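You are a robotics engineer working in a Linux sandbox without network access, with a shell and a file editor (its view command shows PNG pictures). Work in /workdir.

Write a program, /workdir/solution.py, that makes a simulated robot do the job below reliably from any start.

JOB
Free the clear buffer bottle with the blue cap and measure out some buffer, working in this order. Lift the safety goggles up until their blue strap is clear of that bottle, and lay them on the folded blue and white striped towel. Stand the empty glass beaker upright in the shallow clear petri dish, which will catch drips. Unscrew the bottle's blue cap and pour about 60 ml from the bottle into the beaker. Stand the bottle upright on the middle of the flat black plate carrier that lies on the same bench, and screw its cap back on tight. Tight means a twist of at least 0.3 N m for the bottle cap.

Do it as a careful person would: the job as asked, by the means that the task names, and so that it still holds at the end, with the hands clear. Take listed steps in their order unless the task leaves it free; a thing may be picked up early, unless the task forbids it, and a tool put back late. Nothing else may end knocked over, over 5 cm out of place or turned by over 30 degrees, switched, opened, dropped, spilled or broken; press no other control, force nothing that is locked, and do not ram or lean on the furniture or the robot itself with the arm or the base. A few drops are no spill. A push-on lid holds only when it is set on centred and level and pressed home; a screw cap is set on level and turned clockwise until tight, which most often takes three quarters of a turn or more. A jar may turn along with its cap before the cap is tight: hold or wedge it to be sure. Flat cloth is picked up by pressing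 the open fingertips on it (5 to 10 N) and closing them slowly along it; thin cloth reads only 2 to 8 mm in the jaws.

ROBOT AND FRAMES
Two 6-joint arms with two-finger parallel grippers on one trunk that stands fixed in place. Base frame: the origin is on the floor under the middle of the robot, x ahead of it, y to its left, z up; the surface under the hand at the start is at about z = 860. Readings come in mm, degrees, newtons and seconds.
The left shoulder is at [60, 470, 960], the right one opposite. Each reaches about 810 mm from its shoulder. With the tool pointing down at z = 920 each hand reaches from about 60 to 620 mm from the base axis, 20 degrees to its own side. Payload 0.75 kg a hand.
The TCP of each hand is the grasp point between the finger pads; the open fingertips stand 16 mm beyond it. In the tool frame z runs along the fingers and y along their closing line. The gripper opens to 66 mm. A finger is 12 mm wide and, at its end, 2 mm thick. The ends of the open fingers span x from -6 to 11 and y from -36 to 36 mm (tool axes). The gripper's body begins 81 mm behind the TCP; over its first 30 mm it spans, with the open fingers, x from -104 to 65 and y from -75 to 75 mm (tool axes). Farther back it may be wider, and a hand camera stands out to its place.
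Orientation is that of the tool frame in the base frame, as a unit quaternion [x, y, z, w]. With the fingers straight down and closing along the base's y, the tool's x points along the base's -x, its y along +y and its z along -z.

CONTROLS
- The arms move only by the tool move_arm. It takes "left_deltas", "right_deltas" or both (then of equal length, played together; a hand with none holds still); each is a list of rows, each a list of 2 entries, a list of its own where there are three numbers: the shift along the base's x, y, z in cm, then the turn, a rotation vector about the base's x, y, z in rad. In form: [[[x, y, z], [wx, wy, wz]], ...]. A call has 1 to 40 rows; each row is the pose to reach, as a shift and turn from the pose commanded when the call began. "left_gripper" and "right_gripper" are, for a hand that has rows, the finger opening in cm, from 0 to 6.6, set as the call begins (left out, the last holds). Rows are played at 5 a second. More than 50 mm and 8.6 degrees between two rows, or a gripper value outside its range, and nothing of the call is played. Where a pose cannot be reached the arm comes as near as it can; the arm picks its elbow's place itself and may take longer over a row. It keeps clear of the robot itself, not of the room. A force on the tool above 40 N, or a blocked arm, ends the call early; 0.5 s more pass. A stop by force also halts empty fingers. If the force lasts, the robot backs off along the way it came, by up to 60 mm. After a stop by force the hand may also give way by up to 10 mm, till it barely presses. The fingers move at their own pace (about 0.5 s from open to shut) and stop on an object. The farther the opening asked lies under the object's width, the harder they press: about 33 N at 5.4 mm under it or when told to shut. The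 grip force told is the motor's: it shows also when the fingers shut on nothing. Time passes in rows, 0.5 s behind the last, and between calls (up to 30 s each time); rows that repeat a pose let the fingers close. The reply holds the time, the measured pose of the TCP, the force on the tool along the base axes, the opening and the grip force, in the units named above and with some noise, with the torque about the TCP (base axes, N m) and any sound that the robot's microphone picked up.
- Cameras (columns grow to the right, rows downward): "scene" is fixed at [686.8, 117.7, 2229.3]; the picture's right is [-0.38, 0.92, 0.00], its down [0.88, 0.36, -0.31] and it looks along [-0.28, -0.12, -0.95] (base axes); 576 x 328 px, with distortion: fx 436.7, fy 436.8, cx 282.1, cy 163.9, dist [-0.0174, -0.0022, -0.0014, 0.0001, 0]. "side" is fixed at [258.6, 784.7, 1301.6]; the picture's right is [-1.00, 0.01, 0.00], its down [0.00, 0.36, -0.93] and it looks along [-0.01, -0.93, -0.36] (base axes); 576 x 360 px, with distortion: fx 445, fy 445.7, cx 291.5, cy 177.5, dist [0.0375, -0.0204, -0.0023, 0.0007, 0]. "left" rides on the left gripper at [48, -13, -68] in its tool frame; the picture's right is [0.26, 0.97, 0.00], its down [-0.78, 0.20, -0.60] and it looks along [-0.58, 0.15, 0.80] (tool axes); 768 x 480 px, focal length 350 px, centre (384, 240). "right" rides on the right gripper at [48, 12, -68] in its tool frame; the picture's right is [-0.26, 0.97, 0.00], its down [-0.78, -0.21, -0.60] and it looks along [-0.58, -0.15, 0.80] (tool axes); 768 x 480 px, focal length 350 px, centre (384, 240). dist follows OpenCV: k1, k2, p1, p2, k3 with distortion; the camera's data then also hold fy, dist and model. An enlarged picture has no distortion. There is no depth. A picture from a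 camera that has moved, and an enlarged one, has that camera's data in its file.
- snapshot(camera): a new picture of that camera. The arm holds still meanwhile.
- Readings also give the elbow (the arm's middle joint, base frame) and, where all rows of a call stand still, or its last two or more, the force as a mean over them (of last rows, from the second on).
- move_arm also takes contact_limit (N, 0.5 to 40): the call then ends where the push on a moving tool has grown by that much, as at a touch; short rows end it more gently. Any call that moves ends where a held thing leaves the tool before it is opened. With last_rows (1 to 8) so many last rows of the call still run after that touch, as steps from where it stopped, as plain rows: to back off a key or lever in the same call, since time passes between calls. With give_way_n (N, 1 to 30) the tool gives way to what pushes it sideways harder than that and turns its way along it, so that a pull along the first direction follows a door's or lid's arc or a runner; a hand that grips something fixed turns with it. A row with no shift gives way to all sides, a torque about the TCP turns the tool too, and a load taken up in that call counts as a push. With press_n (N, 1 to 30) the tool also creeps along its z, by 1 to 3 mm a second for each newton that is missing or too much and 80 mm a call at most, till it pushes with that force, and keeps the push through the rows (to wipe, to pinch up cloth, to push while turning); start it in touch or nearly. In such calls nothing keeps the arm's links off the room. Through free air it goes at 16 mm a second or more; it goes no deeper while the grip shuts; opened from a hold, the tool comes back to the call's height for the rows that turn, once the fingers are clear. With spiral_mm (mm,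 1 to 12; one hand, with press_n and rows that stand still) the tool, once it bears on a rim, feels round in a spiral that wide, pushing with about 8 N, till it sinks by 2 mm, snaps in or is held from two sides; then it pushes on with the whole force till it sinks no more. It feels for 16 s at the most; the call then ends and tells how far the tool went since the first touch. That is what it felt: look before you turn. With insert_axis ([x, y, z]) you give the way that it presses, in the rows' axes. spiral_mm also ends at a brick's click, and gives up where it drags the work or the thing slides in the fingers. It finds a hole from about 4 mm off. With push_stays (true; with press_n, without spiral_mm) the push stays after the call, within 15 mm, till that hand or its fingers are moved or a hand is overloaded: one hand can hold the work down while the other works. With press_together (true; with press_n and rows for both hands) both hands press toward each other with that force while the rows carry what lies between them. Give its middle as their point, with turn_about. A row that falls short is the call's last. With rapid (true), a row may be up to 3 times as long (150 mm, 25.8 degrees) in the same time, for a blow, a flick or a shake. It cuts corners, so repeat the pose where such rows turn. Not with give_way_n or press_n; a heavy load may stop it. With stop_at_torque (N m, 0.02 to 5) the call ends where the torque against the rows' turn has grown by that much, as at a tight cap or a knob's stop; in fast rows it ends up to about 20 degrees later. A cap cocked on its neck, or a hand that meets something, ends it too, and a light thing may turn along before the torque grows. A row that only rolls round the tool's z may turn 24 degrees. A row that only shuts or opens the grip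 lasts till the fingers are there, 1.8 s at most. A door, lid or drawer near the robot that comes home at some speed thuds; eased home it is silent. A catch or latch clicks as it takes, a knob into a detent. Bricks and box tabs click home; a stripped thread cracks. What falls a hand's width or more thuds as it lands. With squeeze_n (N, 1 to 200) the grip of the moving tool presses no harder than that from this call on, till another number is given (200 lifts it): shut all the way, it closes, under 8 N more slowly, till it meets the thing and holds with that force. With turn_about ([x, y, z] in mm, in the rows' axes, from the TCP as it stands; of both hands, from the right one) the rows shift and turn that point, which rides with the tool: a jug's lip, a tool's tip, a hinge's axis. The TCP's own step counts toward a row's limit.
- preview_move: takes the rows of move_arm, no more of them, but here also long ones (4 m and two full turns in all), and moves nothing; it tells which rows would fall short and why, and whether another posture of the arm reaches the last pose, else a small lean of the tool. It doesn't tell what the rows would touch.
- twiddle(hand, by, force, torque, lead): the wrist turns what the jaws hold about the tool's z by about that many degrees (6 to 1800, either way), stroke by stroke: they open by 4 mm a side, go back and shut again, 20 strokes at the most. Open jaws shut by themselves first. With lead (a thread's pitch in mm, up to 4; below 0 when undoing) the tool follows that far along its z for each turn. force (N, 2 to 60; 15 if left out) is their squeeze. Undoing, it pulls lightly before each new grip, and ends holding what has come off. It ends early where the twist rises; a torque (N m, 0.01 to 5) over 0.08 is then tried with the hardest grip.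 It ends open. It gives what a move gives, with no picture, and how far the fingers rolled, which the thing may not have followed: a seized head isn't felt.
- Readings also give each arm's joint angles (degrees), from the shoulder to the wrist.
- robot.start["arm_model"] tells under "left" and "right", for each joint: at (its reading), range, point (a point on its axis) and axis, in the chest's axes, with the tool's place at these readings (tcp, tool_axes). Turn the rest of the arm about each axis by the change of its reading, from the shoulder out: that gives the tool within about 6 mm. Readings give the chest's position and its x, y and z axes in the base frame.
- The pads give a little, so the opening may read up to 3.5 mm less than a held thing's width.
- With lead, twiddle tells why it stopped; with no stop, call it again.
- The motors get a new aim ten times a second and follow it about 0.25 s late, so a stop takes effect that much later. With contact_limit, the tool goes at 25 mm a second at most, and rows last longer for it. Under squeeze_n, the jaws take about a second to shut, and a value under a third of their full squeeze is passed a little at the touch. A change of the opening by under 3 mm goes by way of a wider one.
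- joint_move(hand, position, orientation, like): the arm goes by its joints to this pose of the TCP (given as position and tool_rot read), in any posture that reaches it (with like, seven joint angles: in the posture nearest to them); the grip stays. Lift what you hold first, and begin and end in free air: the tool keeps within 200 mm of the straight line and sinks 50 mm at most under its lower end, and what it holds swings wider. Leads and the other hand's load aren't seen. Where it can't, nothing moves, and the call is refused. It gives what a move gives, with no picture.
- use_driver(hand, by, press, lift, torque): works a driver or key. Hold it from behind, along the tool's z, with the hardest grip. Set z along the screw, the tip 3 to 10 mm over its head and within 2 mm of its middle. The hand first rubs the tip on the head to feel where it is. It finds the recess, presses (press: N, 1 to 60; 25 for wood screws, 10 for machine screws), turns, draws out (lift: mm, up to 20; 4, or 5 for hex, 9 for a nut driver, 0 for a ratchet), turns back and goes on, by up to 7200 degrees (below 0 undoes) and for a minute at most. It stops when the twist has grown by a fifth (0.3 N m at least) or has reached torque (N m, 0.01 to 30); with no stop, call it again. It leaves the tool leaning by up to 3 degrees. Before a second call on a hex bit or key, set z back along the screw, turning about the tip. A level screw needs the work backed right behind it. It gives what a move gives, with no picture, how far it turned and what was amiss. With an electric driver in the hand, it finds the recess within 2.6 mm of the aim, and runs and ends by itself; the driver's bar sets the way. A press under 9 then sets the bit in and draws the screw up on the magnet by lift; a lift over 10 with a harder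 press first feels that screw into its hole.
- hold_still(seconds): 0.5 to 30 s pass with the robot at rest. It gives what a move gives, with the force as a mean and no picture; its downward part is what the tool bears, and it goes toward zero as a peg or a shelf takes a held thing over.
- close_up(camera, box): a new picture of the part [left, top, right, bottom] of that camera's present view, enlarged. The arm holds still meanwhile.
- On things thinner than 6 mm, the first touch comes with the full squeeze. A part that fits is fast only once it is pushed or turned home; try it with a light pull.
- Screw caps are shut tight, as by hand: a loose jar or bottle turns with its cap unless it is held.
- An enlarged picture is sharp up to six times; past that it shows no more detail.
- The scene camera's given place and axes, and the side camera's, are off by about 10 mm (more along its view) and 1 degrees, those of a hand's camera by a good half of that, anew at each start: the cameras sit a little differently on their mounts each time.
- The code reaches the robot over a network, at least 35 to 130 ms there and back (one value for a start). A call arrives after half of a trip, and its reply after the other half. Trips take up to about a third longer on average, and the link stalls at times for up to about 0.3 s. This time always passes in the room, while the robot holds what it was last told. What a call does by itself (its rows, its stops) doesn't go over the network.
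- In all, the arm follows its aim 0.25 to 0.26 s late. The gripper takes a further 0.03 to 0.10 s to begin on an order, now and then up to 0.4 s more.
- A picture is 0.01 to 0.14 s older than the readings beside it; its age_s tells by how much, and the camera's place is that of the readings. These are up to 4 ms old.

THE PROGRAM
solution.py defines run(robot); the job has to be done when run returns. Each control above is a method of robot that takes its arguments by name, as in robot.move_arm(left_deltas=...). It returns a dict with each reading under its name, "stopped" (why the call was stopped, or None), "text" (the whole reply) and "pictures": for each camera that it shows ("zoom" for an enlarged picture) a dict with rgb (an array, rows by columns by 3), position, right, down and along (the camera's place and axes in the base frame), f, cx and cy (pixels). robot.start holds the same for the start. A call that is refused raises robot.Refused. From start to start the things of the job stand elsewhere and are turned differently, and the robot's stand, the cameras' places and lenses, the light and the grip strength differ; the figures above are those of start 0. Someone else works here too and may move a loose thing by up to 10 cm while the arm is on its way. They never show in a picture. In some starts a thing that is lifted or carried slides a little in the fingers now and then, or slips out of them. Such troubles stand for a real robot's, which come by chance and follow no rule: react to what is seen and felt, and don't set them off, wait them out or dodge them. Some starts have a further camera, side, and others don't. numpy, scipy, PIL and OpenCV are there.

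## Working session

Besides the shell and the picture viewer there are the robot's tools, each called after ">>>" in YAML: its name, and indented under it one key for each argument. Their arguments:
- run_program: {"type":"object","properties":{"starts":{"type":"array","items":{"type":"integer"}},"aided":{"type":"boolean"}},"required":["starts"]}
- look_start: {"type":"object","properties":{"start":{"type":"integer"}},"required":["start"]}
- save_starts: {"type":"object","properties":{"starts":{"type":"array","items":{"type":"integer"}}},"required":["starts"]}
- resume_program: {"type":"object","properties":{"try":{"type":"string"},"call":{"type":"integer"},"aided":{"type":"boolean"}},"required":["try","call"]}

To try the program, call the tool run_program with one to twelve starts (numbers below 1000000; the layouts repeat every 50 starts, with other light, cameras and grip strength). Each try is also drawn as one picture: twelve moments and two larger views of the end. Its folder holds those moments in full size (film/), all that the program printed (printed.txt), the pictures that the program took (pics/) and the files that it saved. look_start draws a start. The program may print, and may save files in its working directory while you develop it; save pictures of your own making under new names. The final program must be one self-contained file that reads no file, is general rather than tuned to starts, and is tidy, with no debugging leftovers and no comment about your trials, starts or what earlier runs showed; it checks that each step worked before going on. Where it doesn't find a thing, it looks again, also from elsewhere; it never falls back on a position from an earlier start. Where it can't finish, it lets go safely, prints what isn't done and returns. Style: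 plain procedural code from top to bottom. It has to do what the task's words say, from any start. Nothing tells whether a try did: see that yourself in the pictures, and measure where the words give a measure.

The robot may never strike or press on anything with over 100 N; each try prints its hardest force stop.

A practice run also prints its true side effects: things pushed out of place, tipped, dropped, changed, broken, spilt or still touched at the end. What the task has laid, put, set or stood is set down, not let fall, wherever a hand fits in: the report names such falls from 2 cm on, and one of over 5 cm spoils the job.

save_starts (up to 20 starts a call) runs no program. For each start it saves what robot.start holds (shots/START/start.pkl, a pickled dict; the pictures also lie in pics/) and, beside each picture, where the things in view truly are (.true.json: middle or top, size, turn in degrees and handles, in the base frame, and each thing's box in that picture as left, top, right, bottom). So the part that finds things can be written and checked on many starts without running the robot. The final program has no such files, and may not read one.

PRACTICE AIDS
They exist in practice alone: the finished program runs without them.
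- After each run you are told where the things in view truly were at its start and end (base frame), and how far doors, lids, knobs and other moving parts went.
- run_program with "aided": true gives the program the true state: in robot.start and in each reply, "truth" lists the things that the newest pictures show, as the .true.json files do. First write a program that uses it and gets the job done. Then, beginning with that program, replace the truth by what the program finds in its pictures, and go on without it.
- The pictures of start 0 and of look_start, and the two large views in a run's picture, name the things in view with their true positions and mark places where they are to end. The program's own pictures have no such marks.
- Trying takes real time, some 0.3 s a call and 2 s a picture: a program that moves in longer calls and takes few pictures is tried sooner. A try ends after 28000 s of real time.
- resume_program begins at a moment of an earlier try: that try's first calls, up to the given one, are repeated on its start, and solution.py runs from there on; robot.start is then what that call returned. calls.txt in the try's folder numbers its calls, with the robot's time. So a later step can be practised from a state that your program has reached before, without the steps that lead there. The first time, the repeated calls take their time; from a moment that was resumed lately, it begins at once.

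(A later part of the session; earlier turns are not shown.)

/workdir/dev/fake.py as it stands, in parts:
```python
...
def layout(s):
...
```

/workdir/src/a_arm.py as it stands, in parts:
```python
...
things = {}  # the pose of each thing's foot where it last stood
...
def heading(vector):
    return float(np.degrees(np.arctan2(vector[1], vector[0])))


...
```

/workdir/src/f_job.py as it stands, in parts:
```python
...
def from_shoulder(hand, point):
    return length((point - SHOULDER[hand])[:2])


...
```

```bash
cd /workdir && cat src/c_cam.py src/d_cal.py
```

```text
# ---------------------------------------------------------------- cameras

# A finger's tip edge, a point on each silhouette edge that leaves it, and its hull, as
# (x, distance outward from the jaw's face, z) in the tool frame.
TIP_OUTLINE = np.array([[12.5, 9.6, -3], [8.6, 1.4, 15.9], [8.6, 0.1, 15.9], [-1.2, 0.1, 15.9], [-13.4, 3.2, -20]])
FINGER_HULL = np.array([[9, 0, 16], [-1.5, 0, 16], [9, 2, 16], [-1.5, 2, 16], [-28, 6, -62], [-28, 30, -62],
                        [27, 5, -45], [27, 28, -45], [30, 5, -55], [30, 28, -55], [25, 5, -66], [25, 30, -66]], float)


def finger(points, side, opening):
    return (points + [0, opening / 2, 0]) * [1, side, 1]


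def told_pose(picture):
    axes = np.stack([picture["right"], picture["down"], picture["along"]], 1)
    return np.array(picture["position"], float), Rotation.from_matrix(axes).as_matrix()


def make_view(camera, picture):
    view = dict(picture, camera=camera, told=told_pose(picture))
    if camera in HANDS:
        tool_pose = compose(view["told"], inverse(model[camera, "told camera"]))
        view.update(motor=motor_angles(camera), gap=gap(camera), told=rounding(camera, tool_pose))
    view["pose"] = true_camera(view, model)
    view["clear"] = past_arms(view)
    return view


def true_camera(view, guess):
    camera, carrier = view["camera"], view["told"]
    if camera in HANDS:
        carrier = compose(links(guess[camera, "shoulder"], view["motor"] + guess[camera, "offset"])[2], carrier)
    return compose(carrier, guess[camera, "camera"])


def snapshot(camera):
    return make_view(camera, call("snapshot", camera=camera)["pictures"][camera])


def project(view, points, pose=None):
    """Pixel places (column, row) of points; those behind the camera land far outside."""
    local = place(inverse(pose or view["pose"]), points)
    x, y = np.moveaxis(local[..., :2] / np.maximum(local[..., 2:], 1e-3), -1, 0)
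    if "dist" in view:
        k1, k2, p1, p2, k3 = view["dist"]
        r = np.minimum(x * x + y * y, 2.0)
        gain = 1 + r * (k1 + r * (k2 + r * k3))
        x, y = x * gain + 2 * p1 * x * y + p2 * (r + 2 * x * x), y * gain + p1 * (r + 2 * y * y) + 2 * p2 * x * y
    pixels = np.stack([view["cx"] + view["f"] * x, view["cy"] + view.get("fy", view["f"]) * y], -1)
    return np.clip(pixels - 0.5, -3e4, 3e4)


def sample(image, pixels):
    flat = pixels.reshape(pixels.shape[0], -1, 2).astype(np.float32)
    values = cv2.remap(image, flat, None, cv2.INTER_LINEAR)
    return values.reshape(pixels.shape[:-1] + image.shape[2:])


def close_up(camera, centre, radius):
    """An enlarged view of a ball of space."""
    whole = now["whole", camera]
    if camera in HANDS:
        whole = dict(whole, pose=compose(pose_of(camera), model[camera, "camera"]))
    height, width = whole["rgb"].shape[:2]
    depth = max(place(inverse(whole["pose"]), centre)[2], 1.0)
    half = np.clip(radius * whole["f"] / depth, height / 12, height / 2) * np.array([width / height, 1])
    middle = np.clip(project(whole, centre), half, [width, height] - half)
    box = np.round(np.r_[middle - half, middle + half]).astype(int).tolist()
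    return make_view(camera, call("close_up", camera=camera, box=box)["pictures"]["zoom"])


def past_fingers(view, margin):
    """Where a hand camera's own fingers, grown by a margin in pixels, do not hide the room."""
    clear = np.ones(view["rgb"].shape[:2], np.uint8)
    if view["camera"] in HANDS:
        for side in (-1, 1):
            pixels = project(view, finger(FINGER_HULL, side, view["gap"]), model[view["camera"], "camera"])
            hull = cv2.convexHull(np.round(pixels).astype(np.int32))
            cv2.fillConvexPoly(clear, hull, 0)
            cv2.polylines(clear, [hull], True, 0, int(2 * margin + 1))
    return clear > 0


def past_arms(view):
    """Where a view is hidden neither by its own fingers nor by another arm."""
    clear = cv2.erode(past_fingers(view, 6).astype(np.float32), np.ones((5, 5)), borderValue=0)
    for hand in set(HANDS) - {view["camera"]}:
        for ball in arm_balls(hand, joints(hand), gap(hand)):
            depth = place(inverse(view["pose"]), ball[:3])[2]
            if depth > 2 * ball[3]:
                centre = np.round(project(view, ball[:3])).astype(int).tolist()
                cv2.circle(clear, centre, int((ball[3] + 7) * view["f"] / depth), 0, -1)
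    return clear


def blur(image, sigma):
    return cv2.GaussianBlur(np.asarray(image, np.float32), (0, 0), sigma)


def log_grey(view, sigma=0.7):
    return np.log(blur(view["rgb"] @ np.full(3, 1 / 3, np.float32), sigma) + 8)


def grid(low, high, cell, z):
    x, y = np.meshgrid(np.arange(low[0], high[0], cell), np.arange(low[1], high[1], cell), indexing="ij")
    return np.stack([x, y, np.full(x.shape, z)], -1)



# ---------------------------------------------------------------- calibration

# For the left hand (mirrored for the right): TCP, heading, pitch and roll of each survey view.
SURVEY = [((330, 330, 1110), -25, 0, 0), ((420, 230, 1080), -35, -10, -70), ((330, 130, 1090), -50, 0, 10),
          ((400, -40, 1090), -60, 42, 165), ((300, 20, 1080), -25, 40, 150), ((370, 230, 1080), -75, 45, 100),
          ((300, 330, 1070), 15, 40, 140), ((380, 400, 1090), -10, 0, 60)]
# Expected errors: per arm its joints, its camera's place and turn, its shoulder's place and lean; the scene camera.
SPREAD = np.array([1, 1, 1, 2.5, 2.5, 2.5, 5, 5, 8, 0.7, 0.7, 0.7, 3, 3, 3, 0.35, 0.35] * 2 + [8, 8, 16, 1, 1, 1])
PATCH = 15
# Grid cell, search range in cells, patches per pair of views, margin round the fingers, outlier scales.
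MATCH_PASSES = [(2.5, 32, 50, 25, (40, 40, 15, 6, 3, 3)), (2.5, 16, 40, 12, (10, 5, 2, 2)), (1.5, 16, 80, 8, (3, 2, 1, 1))]


def model_from(x):
    guess = {("scene", "camera"): (x[-6:-3], rot(np.radians(x[-3:])))}
    for hand, part in zip(HANDS, x[:-6].reshape(2, -1)):
        guess[hand, "offset"] = np.radians(part[:6])
        guess[hand, "camera"] = compose(model[hand, "told camera"], (part[6:9], rot(np.radians(part[9:12]))))
        guess[hand, "shoulder"] = SHOULDER[hand] + part[12:15], rot(np.radians([*part[15:], 0]))
    return guess


def bench_pattern(view, cell, margin):
    """The bench's mottling as a view sees it, laid flat, where it is usable, and how well that fills each patch."""
    points = grid(*WORKSPACE, cell, BENCH)
    red, green, blue = cv2.split(view["rgb"].astype(np.float32))
    high, low = np.maximum(np.maximum(red, green), blue), np.minimum(np.minimum(red, green), blue)
    plain = past_fingers(view, margin) & (high - low < 0.25 * high + 8) & (high < 235)
    pixels = project(view, points)
    ray = points - view["pose"][0]
    footprint = (ray @ view["pose"][1][:, 2]) ** 2 / view["f"] / np.abs(ray[..., 2])
    usable = ((sample(plain.astype(np.float32), pixels) > 0.99) & (footprint < 4)).astype(np.float32)
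    flat = sample(log_grey(view), pixels)

    def smooth(image, mm):
        return blur(image * usable, mm / cell) / (blur(usable, mm / cell) + 1e-6)

    edges = np.abs(smooth(flat, 1.0) - smooth(flat, 3.0)) > 0.055
    usable *= cv2.dilate(edges.astype(np.uint8), np.ones((int(10 / cell) | 1,) * 2)) == 0
    pattern = smooth(flat, 1.1 * cell) - smooth(flat, 6 * cell)
    pattern = np.clip(pattern / (np.sqrt(smooth(pattern ** 2, 18)) + 0.006), -2, 2) * usable
    cover = cv2.blur(usable, (2 * PATCH + 1,) * 2, borderType=cv2.BORDER_CONSTANT)
    return pattern, usable, cover[PATCH:-PATCH:PATCH, PATCH:-PATCH:PATCH]


def match_patterns(a, b, search, most):
    """Grid places in pattern a and their likes in pattern b, as rows of (i, j, i, j)."""
    size, found = 2 * PATCH + 1, []
    corners = np.argwhere((a[2] > 0.6) & (b[2] > 0.5)) * PATCH
    wide = np.pad(b[0], search)
    for i, j in np.random.default_rng(search).permutation(corners)[:most]:
        patch, mask = (image[i:i + size, j:j + size] for image in a[:2])
        window, own = wide[i:i + 2 * search + size, j:j + 2 * search + size], float((patch ** 2).sum())
        energy = np.maximum(cv2.matchTemplate(window ** 2, mask, cv2.TM_CCORR), 0.4 * own)
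        score = cv2.matchTemplate(window, patch, cv2.TM_CCORR) / np.sqrt(energy * own + 1e-6)
        u, v = np.unravel_index(score.argmax(), score.shape)
        if score[u, v] > 0.65 and 0 < min(u, v) and max(u, v) < 2 * search:
            di, dj = peak_shift(score[u - 1:u + 2, v]), peak_shift(score[u, v - 1:v + 2])
            found.append([i, j, i + u + di - search, j + v + dj - search])
    found = np.array(found, np.float32).reshape(-1, 4) + PATCH
    if len(found) < 5:
        return found[:0]
    warp, agree = cv2.estimateAffine2D(found[:, :2].copy(), found[:, 2:].copy(), ransacReprojThreshold=1.8)
    if warp is None or agree.sum() < 5 or np.abs(warp[:, :2] - np.eye(2)).max() > 0.25:
        return found[:0]
    return found[agree[:, 0] > 0]


def peak_shift(three):
    return float((three[2] - three[0]) / (2 * max(2 * three[1] - three[0] - three[2], 1e-9)))


def find_fingertips(hand, views):
    """Pixel places of both tips: their outline is the one edge that stays put in all views."""
    slopes = [np.clip(np.stack(np.gradient(log_grey(view, 1.0))[::-1], -1), -0.1, 0.1) for view in views]
    slope, view, tips = np.mean(slopes, 0), views[0], []
    shifts = np.stack(np.meshgrid(*[np.arange(-36, 36.1, 0.5)] * 2), -1).reshape(-1, 2)
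    for side in (-1, 1):
        outline = project(view, finger(TIP_OUTLINE, side, view["gap"]), model[hand, "camera"])
        score = 0
        for a, b in (outline[0:2], outline[2:4], outline[3:5]):
            outward = -side * unit([b[1] - a[1], a[0] - b[0]])
            along = a + (b - a) * np.linspace(0.08, 0.92, 14)[:, None]
            score = score + sample(slope @ outward.astype(np.float32), along + shifts[:, None]).mean(1)
        tips.append(outline[2] + shifts[score.argmax()])
    return np.array(tips)


def fit_model(x, views, index, rays, tips, softness):
    """The errors of joints and mounts under which matched rays meet on the bench, and how far apart they stay."""
    sharpness = np.array([1.0 if view["camera"] in HANDS else 0.3 for view in views])[index]
    hand_views = {view["camera"]: view for view in views if view["camera"] in HANDS}

    def apart(guess):
        positions, axes = (np.array(part)[index] for part in zip(*[true_camera(view, guess) for view in views]))
        way = np.einsum("nkij,nkj->nki", axes, rays)
        way *= (BENCH - positions[..., 2:]) / way[..., 2:]
        reach = np.linalg.norm(np.linalg.norm(way, axis=2) * sharpness, axis=1, keepdims=True)
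        return np.diff((positions + way)[..., :2], axis=1)[:, 0] * 500 / reach

    def errors(x):
        guess = model_from(x)
        tip_errors = [project(view, finger(TIP_OUTLINE[2], side, view["gap"]), guess[hand, "camera"]) - tip
                      for hand, view in hand_views.items() for side, tip in zip((-1, 1), tips[hand])]
        return np.r_[(apart(guess) * weight).ravel(), 2 * np.ravel(tip_errors), x / SPREAD]

    for scale in softness:
        distance = np.linalg.norm(apart(model_from(x)), axis=1, keepdims=True)
        weight = 0.5 / np.sqrt(1 + (distance / scale) ** 2) / max(1, scale / 2)
        error = errors(x)
        slopes = np.stack([errors(x + step) - error for step in np.diag(SPREAD) * 1e-3], 1)
        x = x - np.linalg.lstsq(slopes, error, rcond=None)[0] * SPREAD * 1e-3
    return x, np.linalg.norm(apart(model_from(x)), axis=1)


def calibrate(views):
    """Find the joints' offsets and the cameras' true mounts. Returns whether the views agree."""
    x = np.zeros(len(SPREAD))
    for cell, search, most, margin, softness in MATCH_PASSES:
        patterns = [bench_pattern(view, cell, margin) for view in views]
        index, rays = [], []
        for a, b in itertools.combinations(range(len(views)), 2):
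            if views[a]["camera"] in HANDS or views[b]["camera"] in HANDS:
                for found in match_patterns(patterns[a], patterns[b], search, most):
                    index.append([a, b])
                    rays.append([place(inverse(views[k]["pose"]), at(WORKSPACE[0] + cell * part, BENCH))
                                 for k, part in ((a, found[:2]), (b, found[2:]))])
        if len(index) < 30:
            return False
        tips = {hand: find_fingertips(hand, [view for view in views if view["camera"] == hand]) for hand in HANDS}
        x, apart = fit_model(x, views, np.array(index), np.array(rays), tips, softness)
        model.update(model_from(x))
        for view in views:
            view["pose"] = true_camera(view, model)
        DEBUG('cal', cell, search, len(index), np.percentile(apart, [50, 75, 90]).round(2), x.round(1))
    now["whole", "scene"]["pose"] = true_camera(now["whole", "scene"], model)
    cameras = np.array([view["camera"] for view in views])[np.array(index)[apart < 2]]
    shared = [np.sum((cameras == a).any(1) & (cameras == b).any(1))
              for a, b in itertools.combinations(HANDS + ("scene",), 2)]
    DEBUG('shared', shared)
    return np.median(apart) < 1.5 and sorted(shared)[1] > 25


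def begin(robot):
    for table in (now, things, held):
        table.clear()
    now.update({key: value for key, value in robot.start.items() if key.startswith(HANDS)}, robot=robot)
    for hand in HANDS:
        model[hand, "told camera"] = compose(inverse(reading(hand)), told_pose(robot.start["pictures"][hand]))
    model.update(model_from(np.zeros(len(SPREAD))))
    for hand in HANDS:
        set_aim(hand, motor_angles(hand))
    for camera in HANDS + ("scene",):
        now["whole", camera] = make_view(camera, robot.start["pictures"][camera])


def survey(shift):
    """Show the bench to each hand's camera from several sides, then to the scene camera with the arms away."""
    views = []
    swing("right", PARKED["right"])
    for hand, side in zip(HANDS, (1, -1)):
        for position, towards, pitch, roll in SURVEY:
            pose = (position + shift) * [1, side, 1], tool(side * towards, pitch, side * roll)
            swing(hand, nearest_posture(hand, pose, np.radians([0, 0, 90, 0, 90, 0])))
            call("hold_still", seconds=0.5)
            views.append(snapshot(hand))
        swing(hand, PARKED[hand])
    return views + overview()


def overview():
    return [close_up("scene", np.array([440, y, BENCH]), 220) for y in (-250, 0, 250)]
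```

```bash
cd /workdir && cat src/e_see.py dev/dbg.py dev/mk.sh dev/fake.py dev/dryall.sh dev/off.py
```

```text
# ---------------------------------------------------------------- finding things

def blueness(view, sigma=0.7):
    red, _, blue = cv2.split(blur(view["rgb"], sigma))
    return np.log((blue + 12) / (red + 12))


def curve(height, corners, measure=log_grey):
    """A level edge of a thing: its height over the thing's foot and what shows it, and its points as complex numbers."""
    corners = np.array([complex(*corner) for corner in corners])
    run = np.r_[0, np.cumsum(np.abs(np.diff(corners)))]
    return (height, measure), np.interp(np.arange(0, run[-1], 0.5), run, corners)


def ring(height, radius, measure=log_grey, centre=(0, 0)):
    return curve(height, [centre + radius * level(angle)[:2] for angle in range(0, 361, 4)], measure)


def mirrored(*curves):
    return [(layer, side) for layer, points in curves for side in (points, points.conj())]


# The things' edges in their own frames. The goggles' x points to the strap, the carrier's away from its screws.
SHAPES = {
    "bottle": [ring(150.7, 20.6, blueness)],
    "beaker": [ring(93.5, 34.6), ring(93.5, 34.0), ring(0, 22.2), ring(0, 27.2)],
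    "rim": [ring(93.5, 34.6), ring(93.5, 34.0)],
    "dish": [ring(12.5, 43.0), ring(0, 33.0), ring(0, 37.4)],
    "carrier": [ring(25, 4, centre=(-50, 25)), ring(25, 4, centre=(-50, -25))] + mirrored(
        curve(23, [(-66, 0), (-66, 45), (66, 45), (66, 0)]),
        curve(20, [(-79, 0), (-79, 52), (-70, 61), (79, 61), (88, 52), (88, 0)]),
        curve(22, [(-35, 52), (-73, 52), (-73, 30)]), curve(22, [(35, 52), (73, 52), (73, 30)])),
    "goggles": mirrored(
        curve(19, [(78, 0), (77, 18), (73, 36), (68, 49)], blueness),
        curve(28, [(68, 49), (65, 55), (50, 70), (41, 75)], blueness),
        curve(40, [(41, 75), (31, 79), (10, 80), (-6, 78)], blueness),
        curve(72, [(-80, 0), (-77, 23), (-68, 45), (-60, 57)]),
        curve(72, [(-39, 0), (-38, 13), (-35, 26), (-30, 40), (-22, 55)])),
}


def laid_flat(view, points, measure):
    """An image made from a view, as it lies on a level grid of points, and the weight that each cell deserves."""
    ray = points - view["pose"][0]
    footprint = (ray @ view["pose"][1][:, 2]) ** 2 / view["f"] / np.maximum(np.abs(ray[..., 2]), 1)
    pixels = project(view, points)
    weight = sample(view["clear"], pixels) / (1 + (footprint / 1.2) ** 4)
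    finest = np.percentile(footprint[weight > 0], 30) if weight.any() else 1.0
    sigma = np.clip(0.4 * (points[1, 0, 0] - points[0, 0, 0]) / finest, 0.5, 4)
    return sample(measure(view, sigma), pixels), weight.astype(np.float32)


def edge_field(views, points, measure):
    """How clearly the views agree on an edge in each cell, as a phasor at twice its angle, and where they see."""
    cell = points[1, 0, 0] - points[0, 0, 0]
    total, seen = 0, 0
    for view in views:
        flat, weight = laid_flat(view, points, measure)
        dx, dy = np.gradient(flat, cell)
        dx2, dy2, dxy = (blur(part, max(0.7, 0.6 / cell)) for part in (dx * dx, dy * dy, dx * dy))
        total = total + weight * (dx2 - dy2 + 2j * dxy) / (dx2 + dy2 + (0.04 / max(cell, 1)) ** 2)
        seen = seen + weight
    return np.array([total / np.maximum(seen, 0.1), np.minimum(seen / 0.1, 1)], np.complex64)


def stamp(curves, yaw, cell, half):
    """The edge field that curves would make, and the cells that they cover."""
    image = np.zeros((2, 2 * half + 1, 2 * half + 1), np.complex64)
    for points in curves:
        points = points * np.exp(1j * np.radians(yaw)) / cell
        cells = np.round(points.real).astype(int) + half, np.round(points.imag).astype(int) + half
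        np.add.at(image[0], cells, -np.exp(2j * np.angle(np.gradient(points))))
        np.add.at(image[1], cells, 1)
    return image


def match_shape(views, shape, low, high, floor, cell, yaws, taken=()):
    """The best fit of a shape whose middle lies between two corners, off places taken: its score, middle and yaw."""
    half = int(max(np.abs(points).max() for _, points in shape) / cell) + 2
    count = sum(len(points) for _, points in shape)
    plane = grid(low - half * cell, high + half * cell, cell, floor)
    size = [fft.next_fast_len(side) for side in plane.shape[:2]]
    spectra = {(height, measure): fft.fft2(edge_field(views, plane + height * UP, measure), size)
               for height, measure in dict(shape)}
    middles = plane[half:-half, half:-half, :2]
    free = np.all([np.linalg.norm(middles - point[:2], axis=2) > 62 for point in taken], 0)
    fits = []
    for yaw in yaws:
        product = sum(spectrum * fft.fft2(stamp([points for other, points in shape if other == layer],
                                                yaw, cell, half), size).conj() for layer, spectrum in spectra.items())
        agree, seen = fft.ifft2(product).real[:, :plane.shape[0] - 2 * half, :plane.shape[1] - 2 * half]
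        score = np.pad(free * agree / np.maximum(seen, 0.6 * count), 1, "edge")
        i, j = np.array(np.unravel_index(score[1:-1, 1:-1].argmax(), agree.shape)) + 1
        index = np.array([i + peak_shift(score[i - 1:i + 2, j]), j + peak_shift(score[i, j - 1:j + 2])]) - 1
        fits.append((float(score[i, j]), at(low + cell * index, floor), float(yaw)))
    return max(fits, key=lambda fit: fit[0])


def find_shape(name, views, low, high, floor=BENCH, taken=()):
    """A rough search between two corners, then a fine one."""
    shape, is_round = SHAPES[name], name not in ("carrier", "goggles")
    _, middle, yaw = match_shape(views, shape, low, high, floor, 1.25 if is_round else 2.0,
                                 [0] if is_round else range(0, 360, 4), taken)
    return match_shape(views, shape, middle[:2] - 6, middle[:2] + 6, floor, 0.5,
                       [0] if is_round else yaw + np.arange(-3, 4))


def find_towel(views, low, high):
    """The patch where blue and white stripes alternate: its share of a towel's area, middle and yaw."""
    cell = 2.0
    points = grid(low - 120, high + 120, cell, BENCH + 16)
    flats = [laid_flat(view, points, blueness) for view in views]
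    flat = sum(image * weight for image, weight in flats) / (sum(weight for _, weight in flats) + 1e-3)
    disc = cv2.getStructuringElement(cv2.MORPH_ELLIPSE, (17, 17))
    blue = (flat > np.median(flat) + 0.2).astype(np.uint8)
    stripes = blue - cv2.morphologyEx(blue, cv2.MORPH_OPEN, disc)
    stripes = cv2.morphologyEx(stripes, cv2.MORPH_OPEN, np.ones((3, 3)))
    patch = cv2.morphologyEx(cv2.morphologyEx(stripes, cv2.MORPH_CLOSE, disc), cv2.MORPH_OPEN, disc)
    outlines = cv2.findContours(patch, cv2.RETR_EXTERNAL, cv2.CHAIN_APPROX_SIMPLE)[0]
    if not outlines:
        return 0.0, at(low, BENCH), 0.0
    outline = max(outlines, key=cv2.contourArea)
    (j, i), _, angle = cv2.minAreaRect(outline)
    return cv2.contourArea(outline) * cell ** 2 / 155 ** 2, at(points[0, 0, :2] + cell * np.array([i, j]), BENCH), -angle


LEAST_SCORES = {"bottle": 0.6, "dish": 0.57, "beaker": 0.55, "carrier": 0.6, "goggles": 0.55, "towel": 0.6}


def locate(name, views, low, high, floor=BENCH):
    """Find a thing between two corners and take note of its pose. Returns whether it is there."""
    if name == "towel":
        score, middle, yaw = find_towel(views, low, high)
    else:
        rivals = ("bottle", "dish") if name == "beaker" and (high - low).max() > 60 else ()
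        shape = "rim" if name == "beaker" and floor != BENCH else name
        score, middle, yaw = find_shape(shape, views, low, high, floor, [things[n][0] for n in rivals if n in things])
    DEBUG('locate', name, round(score, 2), middle, yaw, [v['camera'] for v in views], 'true', true_place(name))
    if score >= LEAST_SCORES[name]:
        things[name] = middle, rot_z(np.radians(yaw))
    return score >= LEAST_SCORES[name]


def look(name, *hands, floor=BENCH):
    """Look at a thing afresh, first where it was and then round about."""
    foot = things[name][0]
    own, size = [snapshot(hand) for hand in hands], np.abs(SKINS[name]).max()
    for reach in (12, 125):
        views = own + [close_up("scene", foot + SKINS[name][:, 2].max() / 2 * UP, size + reach)]
        keep('look', (name, views, foot, floor))
        if locate(name, views, foot[:2] - reach, foot[:2] + reach, floor):
            if reach > 12 or np.abs(things[name][0] - foot)[:2].max() < 10:
                return
    raise Trouble(f"the {name} is not to be seen")


def search(names):
    """Look for things all over the bench: from above, and if need be with the hands' cameras."""
    views = overview()
    missing = [name for name in names if not locate(name, views, *WORKSPACE)]
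    for hand, side in zip(HANDS, (1, -1)):
        if missing and hand not in held:
            for position, towards, pitch, roll in SURVEY[:3]:
                pose = np.array(position) * [1, side, 1], tool(side * towards, pitch, side * roll)
                swing(hand, nearest_posture(hand, pose, PARKED[hand]))
                call("hold_still", seconds=0.5)
                views.append(snapshot(hand))
            swing(hand, PARKED[hand])
            missing = [name for name in missing if not locate(name, views, *WORKSPACE)]
    if missing:
        raise Trouble("not found: " + ", ".join(missing))


def clutter():
    """Points on the outlines of the bright things on the bench, the bottle left out."""
    points, views = grid(*WORKSPACE, 4, BENCH + 10), overview()
    flats = [laid_flat(view, points, log_grey) for view in views]
    seen = sum(weight for _, weight in flats)
    flat = sum(image * weight for image, weight in flats) / (seen + 1e-6)
    three = np.ones((3, 3))
    lightest, darkest = cv2.dilate(flat, three), cv2.erode(flat, three)
    outlines = (lightest - darkest > 0.35) & (lightest > np.median(flat[seen > 0]) + 0.45) & (cv2.erode(seen, three) > 0)
    points = points[outlines]
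    eye, foot = views[0]["pose"][0], things["bottle"][0]
    shadow = [eye + (foot + z * UP - eye) * (eye[2] - BENCH) / (eye[2] - BENCH - z) for z in (0, 50, 100, 150)]
    return points[cdist(points, shadow).min(1) > 46]

import pickle, time as _time
np.set_printoptions(precision=2, suppress=True, linewidth=220)
LOG=[]
def DEBUG(*a):
    with open('debug.txt','a') as f: print('[%.0f]'%now.get('time',0),*a,file=f)
def keep(tag,v): LOG.append((tag,v)); return v
def save():
    pickle.dump({'log':LOG,'model':model,'lead':lead,'aim':aim,'now':{k:v for k,v in now.items() if k!='robot'}},open('log.pkl','wb'))
def restore(robot,run,exact=True):
    d=pickle.load(open('/workdir/runs/%s/log.pkl'%run,'rb'))
    model.update(d['model']); now.update(d['now']); now['robot']=robot
    call('hold_still',seconds=0.5)
    for h in HANDS: forget_aim(h)
    if exact and 'aim' in d: aim.update(d['aim']); lead.update(d['lead'])
def truth(r,name):
    return [t for t in r['truth'] if t['name']==name and ('centre' in t or name=='bench carrier')][0]
def jgo(hand,pose,q=None,**kw):
    q=nearest_posture(hand,pose,joints(hand) if q is None else np.radians(q))
    assert q is not None,'no ik'
    return play(hand,joint_line(hand,joints(hand),q),**kw)
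def err(hand,pose):
    a=pose_of(hand); return np.r_[a[0]-pose[0],np.degrees(rotvec(a[1]@pose[1].T))].round(1)
def st(hand): return 'gap',gap(hand),now[hand+'_finger_force'],'F',now[hand+'_force'],'T',now[hand+'_torque']
def fine(hand,pose,n=4,tol=1.0,**kw):
    slide(hand,pose,**kw); out=[err(hand,pose)]
    for k in range(n):
        d,a=miss(hand,pose)
        if d<tol and a<.7: break
        slide(hand,pose); out.append(err(hand,pose))
    return ' '.join(map(str,out))
def tr(r,*names):
    return [(t['name'],t['centre'],t['yaw'],t['tilt'],t['foot_top_z']) for t in r['truth'] if t['name'] in names and 'centre' in t]
def peek(cam,c,r,*names):
    v=keep('peek',close_up(cam,np.array(c,float),r)); DEBUG('  peek',len(LOG),tr(now['last'],*names)); return v
def fixside(robot):
    model['side','camera']=np.zeros(3),np.eye(3); now['whole','side']=make_view('side',robot.snapshot(camera='side')['pictures']['side'])
_call=call
def call(control,**a):
    r=_call(control,**a); now['last']={k:v for k,v in r.items() if k!='pictures'}
    if r.get('stopped'): DEBUG('STOP',control,r['stopped'])
    for k in r:
        if 'sound' in k or 'hear' in k or 'short' in k: DEBUG('NOTE',k,r[k])
    return r
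def rel():
    try: return _rel()
    except IndexError: return 'no truth'
def _rel():
    b,c=truth(now['last'],'buffer bottle'),truth(now['last'],'bottle cap')
    return 'cap-b %s %d tilt %d %d b %s %d'%(np.array(c['centre'])-b['centre'],(c['yaw']-b['yaw'])%360,b['tilt'],c['tilt'],b['centre'],b['yaw'])
def jac(h,q):
    p,R=forward(h,q); J=np.zeros((6,6))
    for i in range(6):
        d=np.zeros(6); d[i]=1e-5; p2,R2=forward(h,q+d); J[:3,i]=(p2-p)/1e-5/1000; J[3:,i]=rotvec(R2@R.T)/1e-5
    return J
_play=play
def play(hand,path,**o):
    r=_play(hand,path,**o); m=miss(hand,forward(hand,path[-1]))
    if m[0]>25 or m[1]>8: DEBUG('MISS',hand,m,np.degrees(path[-1]),now['last']['text'][-400:])
    return r
TRUE={'bottle':'buffer bottle','beaker':'lab beaker','dish':'petri dish','carrier':'bench carrier','goggles':'safety goggles','towel':'blotting towel','cap':'bottle cap'}
MID={'bottle':74,'beaker':47.5,'goggles':37,'cap':8}
def true_place(name):
    try: t=truth(now['last'],TRUE[name]); return t.get('centre') or t['top'],t['yaw'],t.get('tilt')
    except Exception: return None
def hold_error(hand):
    name=held[hand][0]; t=true_place(name)
    if not t: return 'no truth'
    w=where(name); return 'true-model %s tilt true %s model %.1f'%((np.array(t[0])-place(w,[0,0,MID[name]])).round(1),t[2],np.degrees(np.arccos(min(w[1][2,2],1))))
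def slim(x):
    if isinstance(x,dict) and 'rgb' in x and x['rgb'].ndim==3:
        return dict(x,rgb=cv2.imencode('.jpg',x['rgb'],[cv2.IMWRITE_JPEG_QUALITY,97,cv2.IMWRITE_JPEG_SAMPLING_FACTOR,cv2.IMWRITE_JPEG_SAMPLING_FACTOR_444])[1],clear=cv2.imencode('.png',x['clear'].astype(np.uint8))[1])
    if isinstance(x,(list,tuple)): return type(x)(slim(y) for y in x)
    if isinstance(x,dict): return {k:slim(v) for k,v in x.items()}
    return x
def keep(tag,v): LOG.append((tag,slim(v))); return v
def state(): return dict(model=dict(model),lead=dict(lead),aim=dict(aim),droop=dict(droop),things=dict(things),held=dict(held),now={k:v for k,v in now.items() if k!='robot'})
MARKS={}; NCALL=[0]
def mark(tag): MARKS[tag]=dict(state(),ncall=NCALL[0]); DEBUG('MARK',tag,'call',NCALL[0])
def save(): pickle.dump(dict(state(),log=LOG,marks=MARKS),open('log.pkl','wb'))
def restore(robot,run,tag=None):
    d=pickle.load(open('/workdir/runs/%s/log.pkl'%run,'rb'))
    if tag: d=d['marks'][tag]; NCALL[0]=d['ncall']
    for k in('model','lead','aim','droop','things','held','now'): globals()[k].update(d[k])
    now['robot']=robot
_call2=call
def call(control,**a):
    NCALL[0]+=1
    return _call2(control,**a)
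def guarded(*steps):
    import traceback
    try:
        for s in steps:
            t=_time.process_time(); s(); DEBUG('cpu',round(_time.process_time()-t,1)); mark(s.__name__)
    except Exception: DEBUG(traceback.format_exc()[-700:])
    save()
def miss(hand,pose):
    a=pose_of(hand); return length(a[0]-pose[0]),degrees_between(a[1],pose[1])
# mk.sh steps [run tag] [extra file]
cd /workdir
if [ -n "$2" ]; then
echo "def run(robot):
    restore(robot,'$2','$3'); guarded($1)" > dev/exp_tmp.py; grep -h "MARK $3" runs/$2/debug.txt
else
echo "def run(robot):
    begin(robot); guarded($1)" > dev/exp_tmp.py
fi
bash dev/build.sh $4 dev/exp_tmp.py; python3 -m pyflakes solution.py 2>/dev/null | grep undefined
"kinematic dry run of the planner on the true layouts"
from dev.chk0 import *
import dev.off as O, time, traceback
load('020_start0'); model.update(model_from(np.zeros(len(SPREAD))))
def setq(h,q,g=None):
    m=q-model[h,'offset']; now[h+'_joint angles']=np.insert(np.degrees(m*motor_signs(h)),2,0); p,R=as_told(h,m); now[h+'_position']=p; now[h+'_tool_rot']=Rotation.from_matrix(R).as_quat()
    if g is not None: now[h+'_finger_gap']=g
OUT=[]; ROWS=[0]
def f_play(h,path,**o): setq(h,path[-1]); ROWS[0]+=len(path)+3
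def f_swing(h,q): setq(h,q); OUT.append('swing')
def f_grip(h,o,**k): now[h+'_finger_gap']=o; return o
def f_take(h,name,planned,lo,hi): now[h+'_finger_gap']=(lo+hi)/2; held[h]=name,compose(inverse(pose_of(h)),things[name])
def f_go(hand,entries):
    for m,way,path in entries[:8]:
        stops=route(hand,path[0])
        if stops:
            full=[q for a,b in zip([joints(hand)]+stops,stops) for q in joint_line(hand,a,b)]
            sys._getframe(1).f_code.co_name=='park' or OUT.append('%s:%s m%.2f e%.1f r%d/%d'%(sys._getframe(1).f_code.co_name[:4] if sys._getframe(1).f_code.co_name!='reach_for' else sys._getframe(1).f_locals['name'],hand[0],m,ease(hand,path),clearance(hand,full,gap(hand),held.get(hand)),len(stops)))
            travel(hand,stops); return way
    raise Trouble('no way (%d entries)'%len(entries))
O.play=f_play; O.swing=f_swing; O.grip=f_grip; O.take=f_take; O.go_to_best=f_go; O.look=lambda *a,**k:None; O.DEBUG=lambda *a:None; O.keep=lambda t,v:v; O.hold_error=lambda h:0; O.tr=lambda *a:0
def f_clutter():
    b=now['b0']; P=np.array([[x,y,0] for x in np.linspace(-43,43,22) for y in(-64,64)]+[[x,y,0] for y in np.linspace(-64,64,32) for x in(-43,43)])
    return np.vstack([P@rot_z(np.radians(-6)).T+b+[195,120,10],[[b[0]+295,y,870] for y in range(-500,300,8)]])
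O.clutter=f_clutter; O.call=lambda *a,**k:0; O.snapshot=lambda *a:0; O.st=lambda h:0; O.rel=lambda:0
def f_grip(h,o,**k): now[h+'_finger_gap']=o or 41; return o or 41
O.grip=f_grip
_wp=working_places
def f_wp():
    r=_wp(); OUT.append('spot %s goal %s'%((r[0]-things['bottle'][0])[:2].astype(int),(r[1]-things['carrier'][0])[:2].astype(int))); return r
O.working_places=f_wp
import inspect
_src=open('/workdir/src/b_plan.py').read(); _src=_src[_src.index('def clearance'):_src.index('def ease')].replace('def clearance','def why').replace('return min(least + [ball_gap(balls, others)])','least+=[ball_gap(balls,others)]; names=["floor","base","wall"]+[n for n in set(things)-{load and load[0]} for _ in POSTS[n]]+["arm"]; k=np.argsort(least)[:3]; return [(names[i],round(float(least[i]))) for i in k]')
exec(_src,O.__dict__); why=O.why
def layout(s):
    T=true_things(s); things.clear(); held.clear(); OUT.clear(); ROWS[0]=0; now['last']={}
    for n,k in TRUE.items():
        if n=='cap': continue
        t=T.get(k) or T[k+' top']; c=t.get('centre') or t['top']
        things[n]=at(c,BENCH),rot_z(np.radians(t['yaw']+90 if n in('goggles','carrier') else 0))
    for h in HANDS: setq(h,PARKED[h],66)
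    now['back edge']=max(f[0] for f,_ in things.values())+100
    now['b0']=things['bottle'][0]
    return T
def dry(steps,starts):
    for s in starts:
        layout(s); t=time.time()
        try:
            for f in steps:
                f()
                if f.__name__=='move_beaker' and len(steps)>2: OUT.clear()
        except Trouble as e: OUT.append('TROUBLE %s'%e)
        print(s,'%.0fs'%(time.time()-t),'%ds'%(ROWS[0]/5),' | '.join(OUT),flush=True)
if __name__=='__main__':
    import os; exec(os.environ.get('SET',''),O.__dict__)
    dry([getattr(O,n) for n in sys.argv[1].split(',')],eval(sys.argv[2]))
cd /workdir; ALL=${ALL:-move_goggles,move_beaker,hold_bottle,fetch_carrier,open_bottle,start_pour,dry_pour,stand_bottle,dry_close,return_carrier}
(timeout 570 python3 -m dev.fake $ALL "list(${1:-range(40)})[::2]" > /tmp/a.txt 2>&1 &  timeout 570 python3 -m dev.fake $ALL "list(${1:-range(40)})[1::2]" > /tmp/b.txt 2>&1; wait); cat /tmp/a.txt /tmp/b.txt | sort -n | sed 's/ e1.0//g; s/ | /|/g; s/|swing//g; s/:[lr] m0*/ /g; s/spot \[0 0\]//; s/ r[2-9][0-9]\/[0-9]//g; s/ e0/ e/g' | cut -c1-250
import sys,glob,json
sys.path.insert(0,'/workdir/dev')
for _f in sorted(glob.glob('/workdir/src/*.py'))+['/workdir/dev/dbg.py']: exec(compile(open(_f).read(),_f,'exec'))
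from mont import montage
def load(run):
    d=pickle.load(open(f'/workdir/runs/{run}/log.pkl','rb'))
    model.update(d['model']); now.update(d['now']); things.update(d.get('things',{})); return fat(d['log'])
def fat(x):
    if isinstance(x,dict) and 'rgb' in x and x['rgb'].ndim<3: return dict(x,rgb=cv2.imdecode(x['rgb'],1),clear=cv2.imdecode(x['clear'],0).astype(np.float32))
    if isinstance(x,(list,tuple)): return type(x)(fat(y) for y in x)
    if isinstance(x,dict): return {k:fat(v) for k,v in x.items()}
    return x
def fix(v): v['pose']=true_camera(v,model); return v
def bgr(v,g=.7): return np.ascontiguousarray((255*(v['rgb'][...,::-1]/255.)**g).astype(np.uint8))
def draw(im,v,P,col=(0,255,0),closed=False,k=1):
    cv2.polylines(im,[np.round(((project(v,P)+.5)*k-.5)*8).astype(np.int32)],closed,col,1,cv2.LINE_AA,3)
def facing(v,centre,r,n=400,up=UP):
    "the view resampled on a plane through centre that faces the camera"
    a=unit(centre-v['pose'][0]); x=unit(np.cross(a,up)); y=np.cross(a,x); t=np.linspace(-r,r,n)
    P=centre+t[None,:,None]*x+t[:,None,None]*y
    w=dict(v,pose=(v['pose'][0],np.stack([x,y,a],1)),f=length(centre-v['pose'][0])*(n-1)/2/r,cx=n/2,cy=n/2,rgb=sample(v['rgb'],project(v,P))); w.pop('dist',0); w.pop('fy',0); return w
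```

View /workdir/start0/pics/000_scene.png

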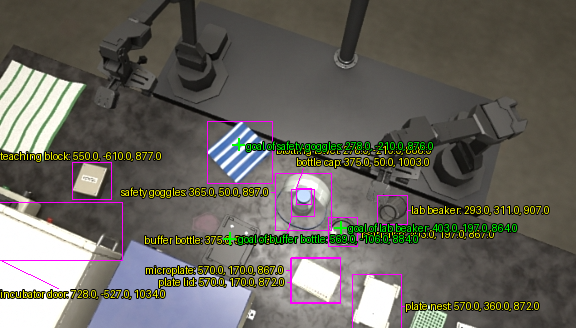

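```bash
cd /workdir && cat dev/chk0.py | head -8; cat > dev/lay2.py <<'E'
from dev.fake import *
for s in range(40):
    layout(s); b,c,d=(things[n][0] for n in('bottle','carrier','dish'))
    print(s,'b',b[:2].astype(int),'L%d R%d'%(from_shoulder('left',b),from_shoulder('right',b)),'c',(c-b)[:2].astype(int),'%d'%heading(things['carrier'][1][:,0]),'L%d R%d'%(from_shoulder('left',c),from_shoulder('right',c)),'d',(d-b)[:2].astype(int),'t',(things['towel'][0]-b)[:2].astype(int))
E
timeout 100 python3 -m dev.lay2
```

```text
from dev.off import *
def true_things(s):
    out={}
    for c in('side','scene'):
        for t in json.load(open(f'/workdir/shots/{s}/pics/000_{c}.true.json'))['things']: out[t['name']+('' if 'centre' in t else ' top')]=t
    return out
def circle(c,r,n=60): a=np.linspace(0,2*np.pi,n); return np.asarray(c,float)+r*np.stack([np.cos(a),np.sin(a),0*a],1)
if __name__=='__main__':
0 b [375  50] L525 R607 c [ 194 -156] -4 L768 R625 d [ 28 147] t [ -97 -260]
1 b [375 100] L485 R651 c [ 211 -104] 3 L708 R702 d [ 48 207] t [ -66 -339]
2 b [375  50] L525 R607 c [180 -96] 22 L715 R651 d [ 54 248] t [ -90 -300]
3 b [425 100] L519 R676 c [ 150 -198] -67 L766 R635 d [ 40 301] t [ -94 -242]
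4 b [475  50] L590 R665 c [ 153 -266] -19 L890 R622 d [ 58 205] t [ -53 -237]
5 b [375  50] L525 R607 c [ 222 -254] 93 L861 R599 d [  9 221] t [ -32 -202]
6 b [375  50] L525 R607 c [ 207 -102] -148 L738 R668 d [ 32 161] t [ -93 -251]
7 b [375  50] L525 R607 c [ 137 -294] -117 L845 R505 d [ 82 167] t [-102 -318]
8 b [375  50] L525 R607 c [ 195 -188] 180 L793 R608 d [ 71 183] t [ -42 -241]
9 b [425   0] L595 R595 c [ 128 -239] 87 L863 R544 d [ 52 162] t [ -50 -200]
10 b [375 -50] L607 R525 c [ 197 -196] -158 L880 R558 d [ 39 217] t [ -76 -259]
11 b [375  50] L525 R607 c [192 -85] 1 L715 R668 d [ 29 187] t [-102 -247]
12 b [375 -50] L607 R525 c [152 -65] 98 L748 R586 d [ 72 157] t [ -57 -313]
13 b [425  50] L556 R635 c [ 172 -253] 24 L860 R599 d [ 36 191] t [ -92 -236]
14 b [375   0] L565 R565 c [ 155 -221] 147 L835 R531 d [  9 286] t [ -73 -199]
15 b [425   0] L595 R595 c [ 165 -176] -74 L835 R606 d [ 10 300] t [ -85 -245]
16 b [375  50] L525 R607 c [ 147 -297] 100 L852 R513 d [ 57 285] t [ -57 -265]
17 b [375   0] L565 R565 c [ 188 -108] 25 L766 R619 d [ 33 209] t [ -88 -191]
18 b [375  50] L525 R607 c [ 164 -182] -166 L769 R586 d [ 43 195] t [ -94 -284]
19 b [375  50] L525 R607 c [ 160 -223] -57 L799 R560 d [ 35 166] t [ -52 -280]
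20 b [425  50] L556 R635 c [ 191 -175] -33 L814 R654 d [ 18 159] t [ -59 -286]
21 b [425   0] L595 R595 c [ 146 -264] -167 L894 R550 d [ 41 233] t [ -87 -222]
22 b [ 425 -100] L676 R519 c [ 170 -215] -118 L949 R557 d [ 60 206] t [ -59 -298]
23 b [375  50] L525 R607 c [203 -99] 169 L733 R667 d [ 51 241] t [-111 -263]
24 b [375  50] L525 R607 c [ 129 -195] -83 L758 R550 d [ 46 239] t [ -93 -284]
25 b [375  50] L525 R607 c [ 196 -278] 39 L865 R565 d [ 55 240] t [-107 -313]
26 b [ 425 -100] L676 R519 c [ 185 -109] -40 L873 R608 d [  8 303] t [ -98 -195]
27 b [375 100] L485 R651 c [ 180 -261] -127 L801 R583 d [ 47 257] t [ -53 -341]
28 b [475 -50] L665 R590 c [ 165 -226] -161 L944 R611 d [ 47 198] t [ -73 -286]
29 b [375 100] L485 R651 c [ 175 -278] -140 L812 R570 d [ 72 177] t [ -80 -185]
30 b [425   0] L595 R595 c [203 -75] 23 L787 R691 d [ 45 286] t [-111 -297]
31 b [375   0] L565 R565 c [ 175 -191] -166 L822 R563 d [ 69 160] t [ -87 -245]
32 b [375  50] L525 R607 c [ 160 -149] 107 L741 R602 d [ 24 208] t [ -69 -317]
33 b [375  50] L525 R607 c [ 189 -168] 9 L774 R614 d [ 46 156] t [ -93 -238]
34 b [375  50] L525 R607 c [196 -67] -57 L705 R682 d [ 72 158] t [ -31 -279]
35 b [475 -50] L665 R590 c [ 178 -210] -39 L940 R629 d [ 36 157] t [ -71 -262]
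36 b [425 100] L519 R676 c [ 174 -255] 71 L825 R624 d [ 52 245] t [ -35 -205]
37 b [375 -50] L607 R525 c [ 187 -260] 89 L927 R526 d [ 36 175] t [ -76 -235]
38 b [375 100] L485 R651 c [ 194 -169] 21 L741 R647 d [-46 148] t [ -48 -260]
39 b [375   0] L565 R565 c [ 154 -138] -90 L767 R574 d [ 30 272] t [-100 -263]
```

```bash
cd /workdir && SET="CAP_PITCH=55" bash dev/dryall.sh "range(40)"
```

```text
0 8s 229s  goal [-56  -3]|hold .57 r18/2|drag 1.00|open .42 r10/1|star .50|stan .49 e.8 r19/1|dry_ .76 r11/2|drag .98
1 4s 145s  goal [0 0]|hold .81 r18/2|open .51 e.9 r13/1|star .49 e.9|stan .44 e.9 r19/1|TROUBLE no way (0 entries)
2 6s 200s  goal [0 0]|hold .66 r18/3|open .64 r13/1|star .50|stan .55 r19/3|dry_ .63 e.8 r12/1
3 7s 251s  goal [-18  26]|hold .89 r16/2|drag 1.00|open .53 e.9 r13/1|star .49|stan .53 r19/2|dry_ .65 r13/1|drag .66
4 5s 184s  goal [ -4 213]|hold .81 r18/1|drag .27 e.7|open .40 e.9 r8/1|star .52|stan .00 e.8 r19/3|TROUBLE no way (0 entries)
5 9s 242s  goal [-84  94]|hold .66 r18/3|drag 1.00|open .64 r13/1|star .50 e.6|stan .49 e.8 r19/2|dry_ .76 r13/1|drag .91
6 4s 172s  goal [0 0]|hold .61 r18/2|open .48 r13/1|star .53|stan .54 e.7 r19/1|dry_ .44 e.8 r13/1
7 8s 246s  goal [-46 101]|hold .66 r18/1|drag 1.00|open .64 r13/1|star .50|stan .50 e.8 r19/2|dry_ .80 r12/1|drag 1.00
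8 9s 241s  goal [-42  40]|hold .66 r18/1|drag 1.00|open .64 r13/1|star .50|stan .43 e.8 r19/3|dry_ .66 r12/1|drag .97
9 11s 234s  goal [  3 167]|hold .67 r18/1|drag 1.00|open .54 e.8 r11/3|star .49|stan .37 e.8 r19/3|dry_ .05 r7/3|drag 1.00
10 11s 238s  goal [-106  103]|hold .77 r18/3|drag .95|open .77 r13/1|star .51|stan .56 e.8 r19/3|dry_ .90 r12/1|drag .74
11 6s 196s  goal [0 0]|hold .66 r18/3|open .64 r13/1|star .50|stan .54 e.9 r19/2|dry_ .48 e.9 r12/1
12 10s 233s spot [-15   0] goal [-29  -5]|hold .77 r18/1|hold .77|drag 1.00|open .77 r13/1|star .51|stan .45 e.8 r19/3|dry_ .54 r13/3|drag .93
13 7s 229s  goal [-84  93]|hold .69 r18/3|drag .98|open .45 e.6 r7/1|star .49|stan .49 e.8 r19/1|dry_ .76 r13/1|drag .30 e.5
14 9s 245s  goal [-17 111]|hold .77 r18/3|drag 1.00|open .77 r13/1|star .51 e.8|stan .42 e.8 r19/2|dry_ .67 r13/1|drag 1.00
15 9s 227s  goal [-92  55]|hold .67 r18/1|drag 1.00|open .54 e.8 r11/1|star .49|stan .46 e.8 r19/3|dry_ .73 r13/1|drag .68
16 7s 252s  goal [-40 114]|hold .66 r18/1|drag .98|open .64 r13/1|star .50 e.8|stan .48 e.8 r19/3|dry_ .77 r13/1|drag .79
17 7s 237s  goal [-35  10]|hold .77 r18/3|drag 1.00|open .77 r13/1|star .52|stan .43 e.8 r19/3|dry_ .66 r13/1|drag .77 e.9
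18 8s 240s  goal [-26  22]|hold .66 r18/3|drag 1.00|open .64 r13/1|star .50|stan .49 e.8 r19/3|dry_ .76 r13/3|drag .86
19 6s 242s  goal [-37  52]|hold .63 r18/2|drag 1.00|open .56 r13/1|star .50|stan .46 e.8 r19/1|dry_ .73 r13/1|drag .80
20 6s 233s  goal [-73  40]|hold .63 r17/3|drag 1.00|open .31 e.9 r6/1|star .51 r19/1|stan .50 e.8 r18/1|dry_ .66 e.8 r12/1|drag 1.00
21 9s 238s  goal [-43 166]|hold .67 r18/3|drag 1.00|open .54 e.8 r11/1|star .49|stan .43 e.8 r19/2|dry_ .66 r13/1|drag .39
22 11s 248s spot [-30  30] goal [-97 194]|hold .70 r18/3|hold .77|drag .81|open .72 r13/1|star .52|stan .45 e.8 r18/1|dry_ .54 r13/1|drag .96
23 4s 197s  goal [0 0]|hold .66 r18/3|open .64 r13/1|star .50|stan .54 e.8 r19/3|dry_ .45 e.9 r13/1
24 13s 244s  goal [-6 24]|hold .66 r18/3|drag 1.00|open .64 r13/1|star .50|stan .34 e.8 r17/3|dry_ .54 e.8 r12/1|drag .89
25 12s 254s  goal [-105   85]|hold .66 r18/3|drag 1.00|open .64 r13/1|star .50|stan .56 e.8 r19/3|dry_ .90 r12/1|drag .65
26 13s 247s spot [-45  45] goal [-112   88]|hold .70 r18/1|hold .77|drag .91|open .77 r13/1|star .52|stan .46 e.8 r19/1|dry_ .73 r13/1|drag .85
27 11s 228s  goal [-57  40]|hold .81 r18/2|drag 1.00|open .51 e.9 r13/3|star .49 e.6|stan .46 e.8 r19/1|dry_ .73 r12/1|drag .75
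28 12s 246s spot [ 0 45] goal [-142  155]|hold .60 r18/3|hold .57|drag .99|open .40 e.9 r9/1|star .50|stan .46 e.8 r19/1|dry_ .73 r12/1|drag .26
29 12s 224s  goal [-37  68]|hold .81 r18/2|drag 1.00|open .51 e.9 r13/3|star .49|stan .49 e.8 r19/1|dry_ .76 r12/3|drag 1.00
30 11s 220s  goal [-71   3]|hold .67 r18/1|drag .99|open .54 e.8 r11/1|star .49|stan .53 r19/3|dry_ .65 r13/1|drag .88
31 12s 237s  goal [-52  70]|hold .77 r18/1|drag 1.00|open .77 r13/1|star .52|stan .46 e.8 r18/3|dry_ .73 r13/1|drag .75
32 8s 195s  goal [0 0]|hold .66 r18/3|open .64 r13/1|star .50 e.9|stan .45 e.7 r19/2|dry_ .62 r13/1
33 12s 234s  goal [-51   8]|hold .63 r18/2|drag 1.00|open .56 r13/1|star .50|stan .49 e.8 r19/1|dry_ .76 r13/3|drag .73
34 7s 193s  goal [0 0]|hold .66 r18/1|open .64 r13/1|star .50|stan .42 r19/3|dry_ .59 r12/1
35 5s 118s spot [15 45] goal [-187  117]|hold .58 r18/3|hold .30 r13/1|drag .90 e.9|TROUBLE no way (0 entries)
36 10s 258s  goal [-14 109]|hold .89 r18/2|drag .95|open .53 e.9 r13/1|star .49|stan .46 e.9 r19/3|dry_ .42 r12/1|drag 1.00
37 12s 247s  goal [-64 189]|hold .77 r18/3|drag .98|open .77 r13/1|star .51|stan .45 e.8 r18/2|dry_ .54 r13/1|drag 1.00
38 4s 75s  goal [0 0]|hold .46 r18/3|TROUBLE no way (0 entries)
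39 11s 234s  goal [-16  28]|hold .77 r18/3|drag 1.00|open .77 r13/1|star .52 e.9|stan .41 e.8 r19/3|dry_ .66 r13/1|drag 1.00
```

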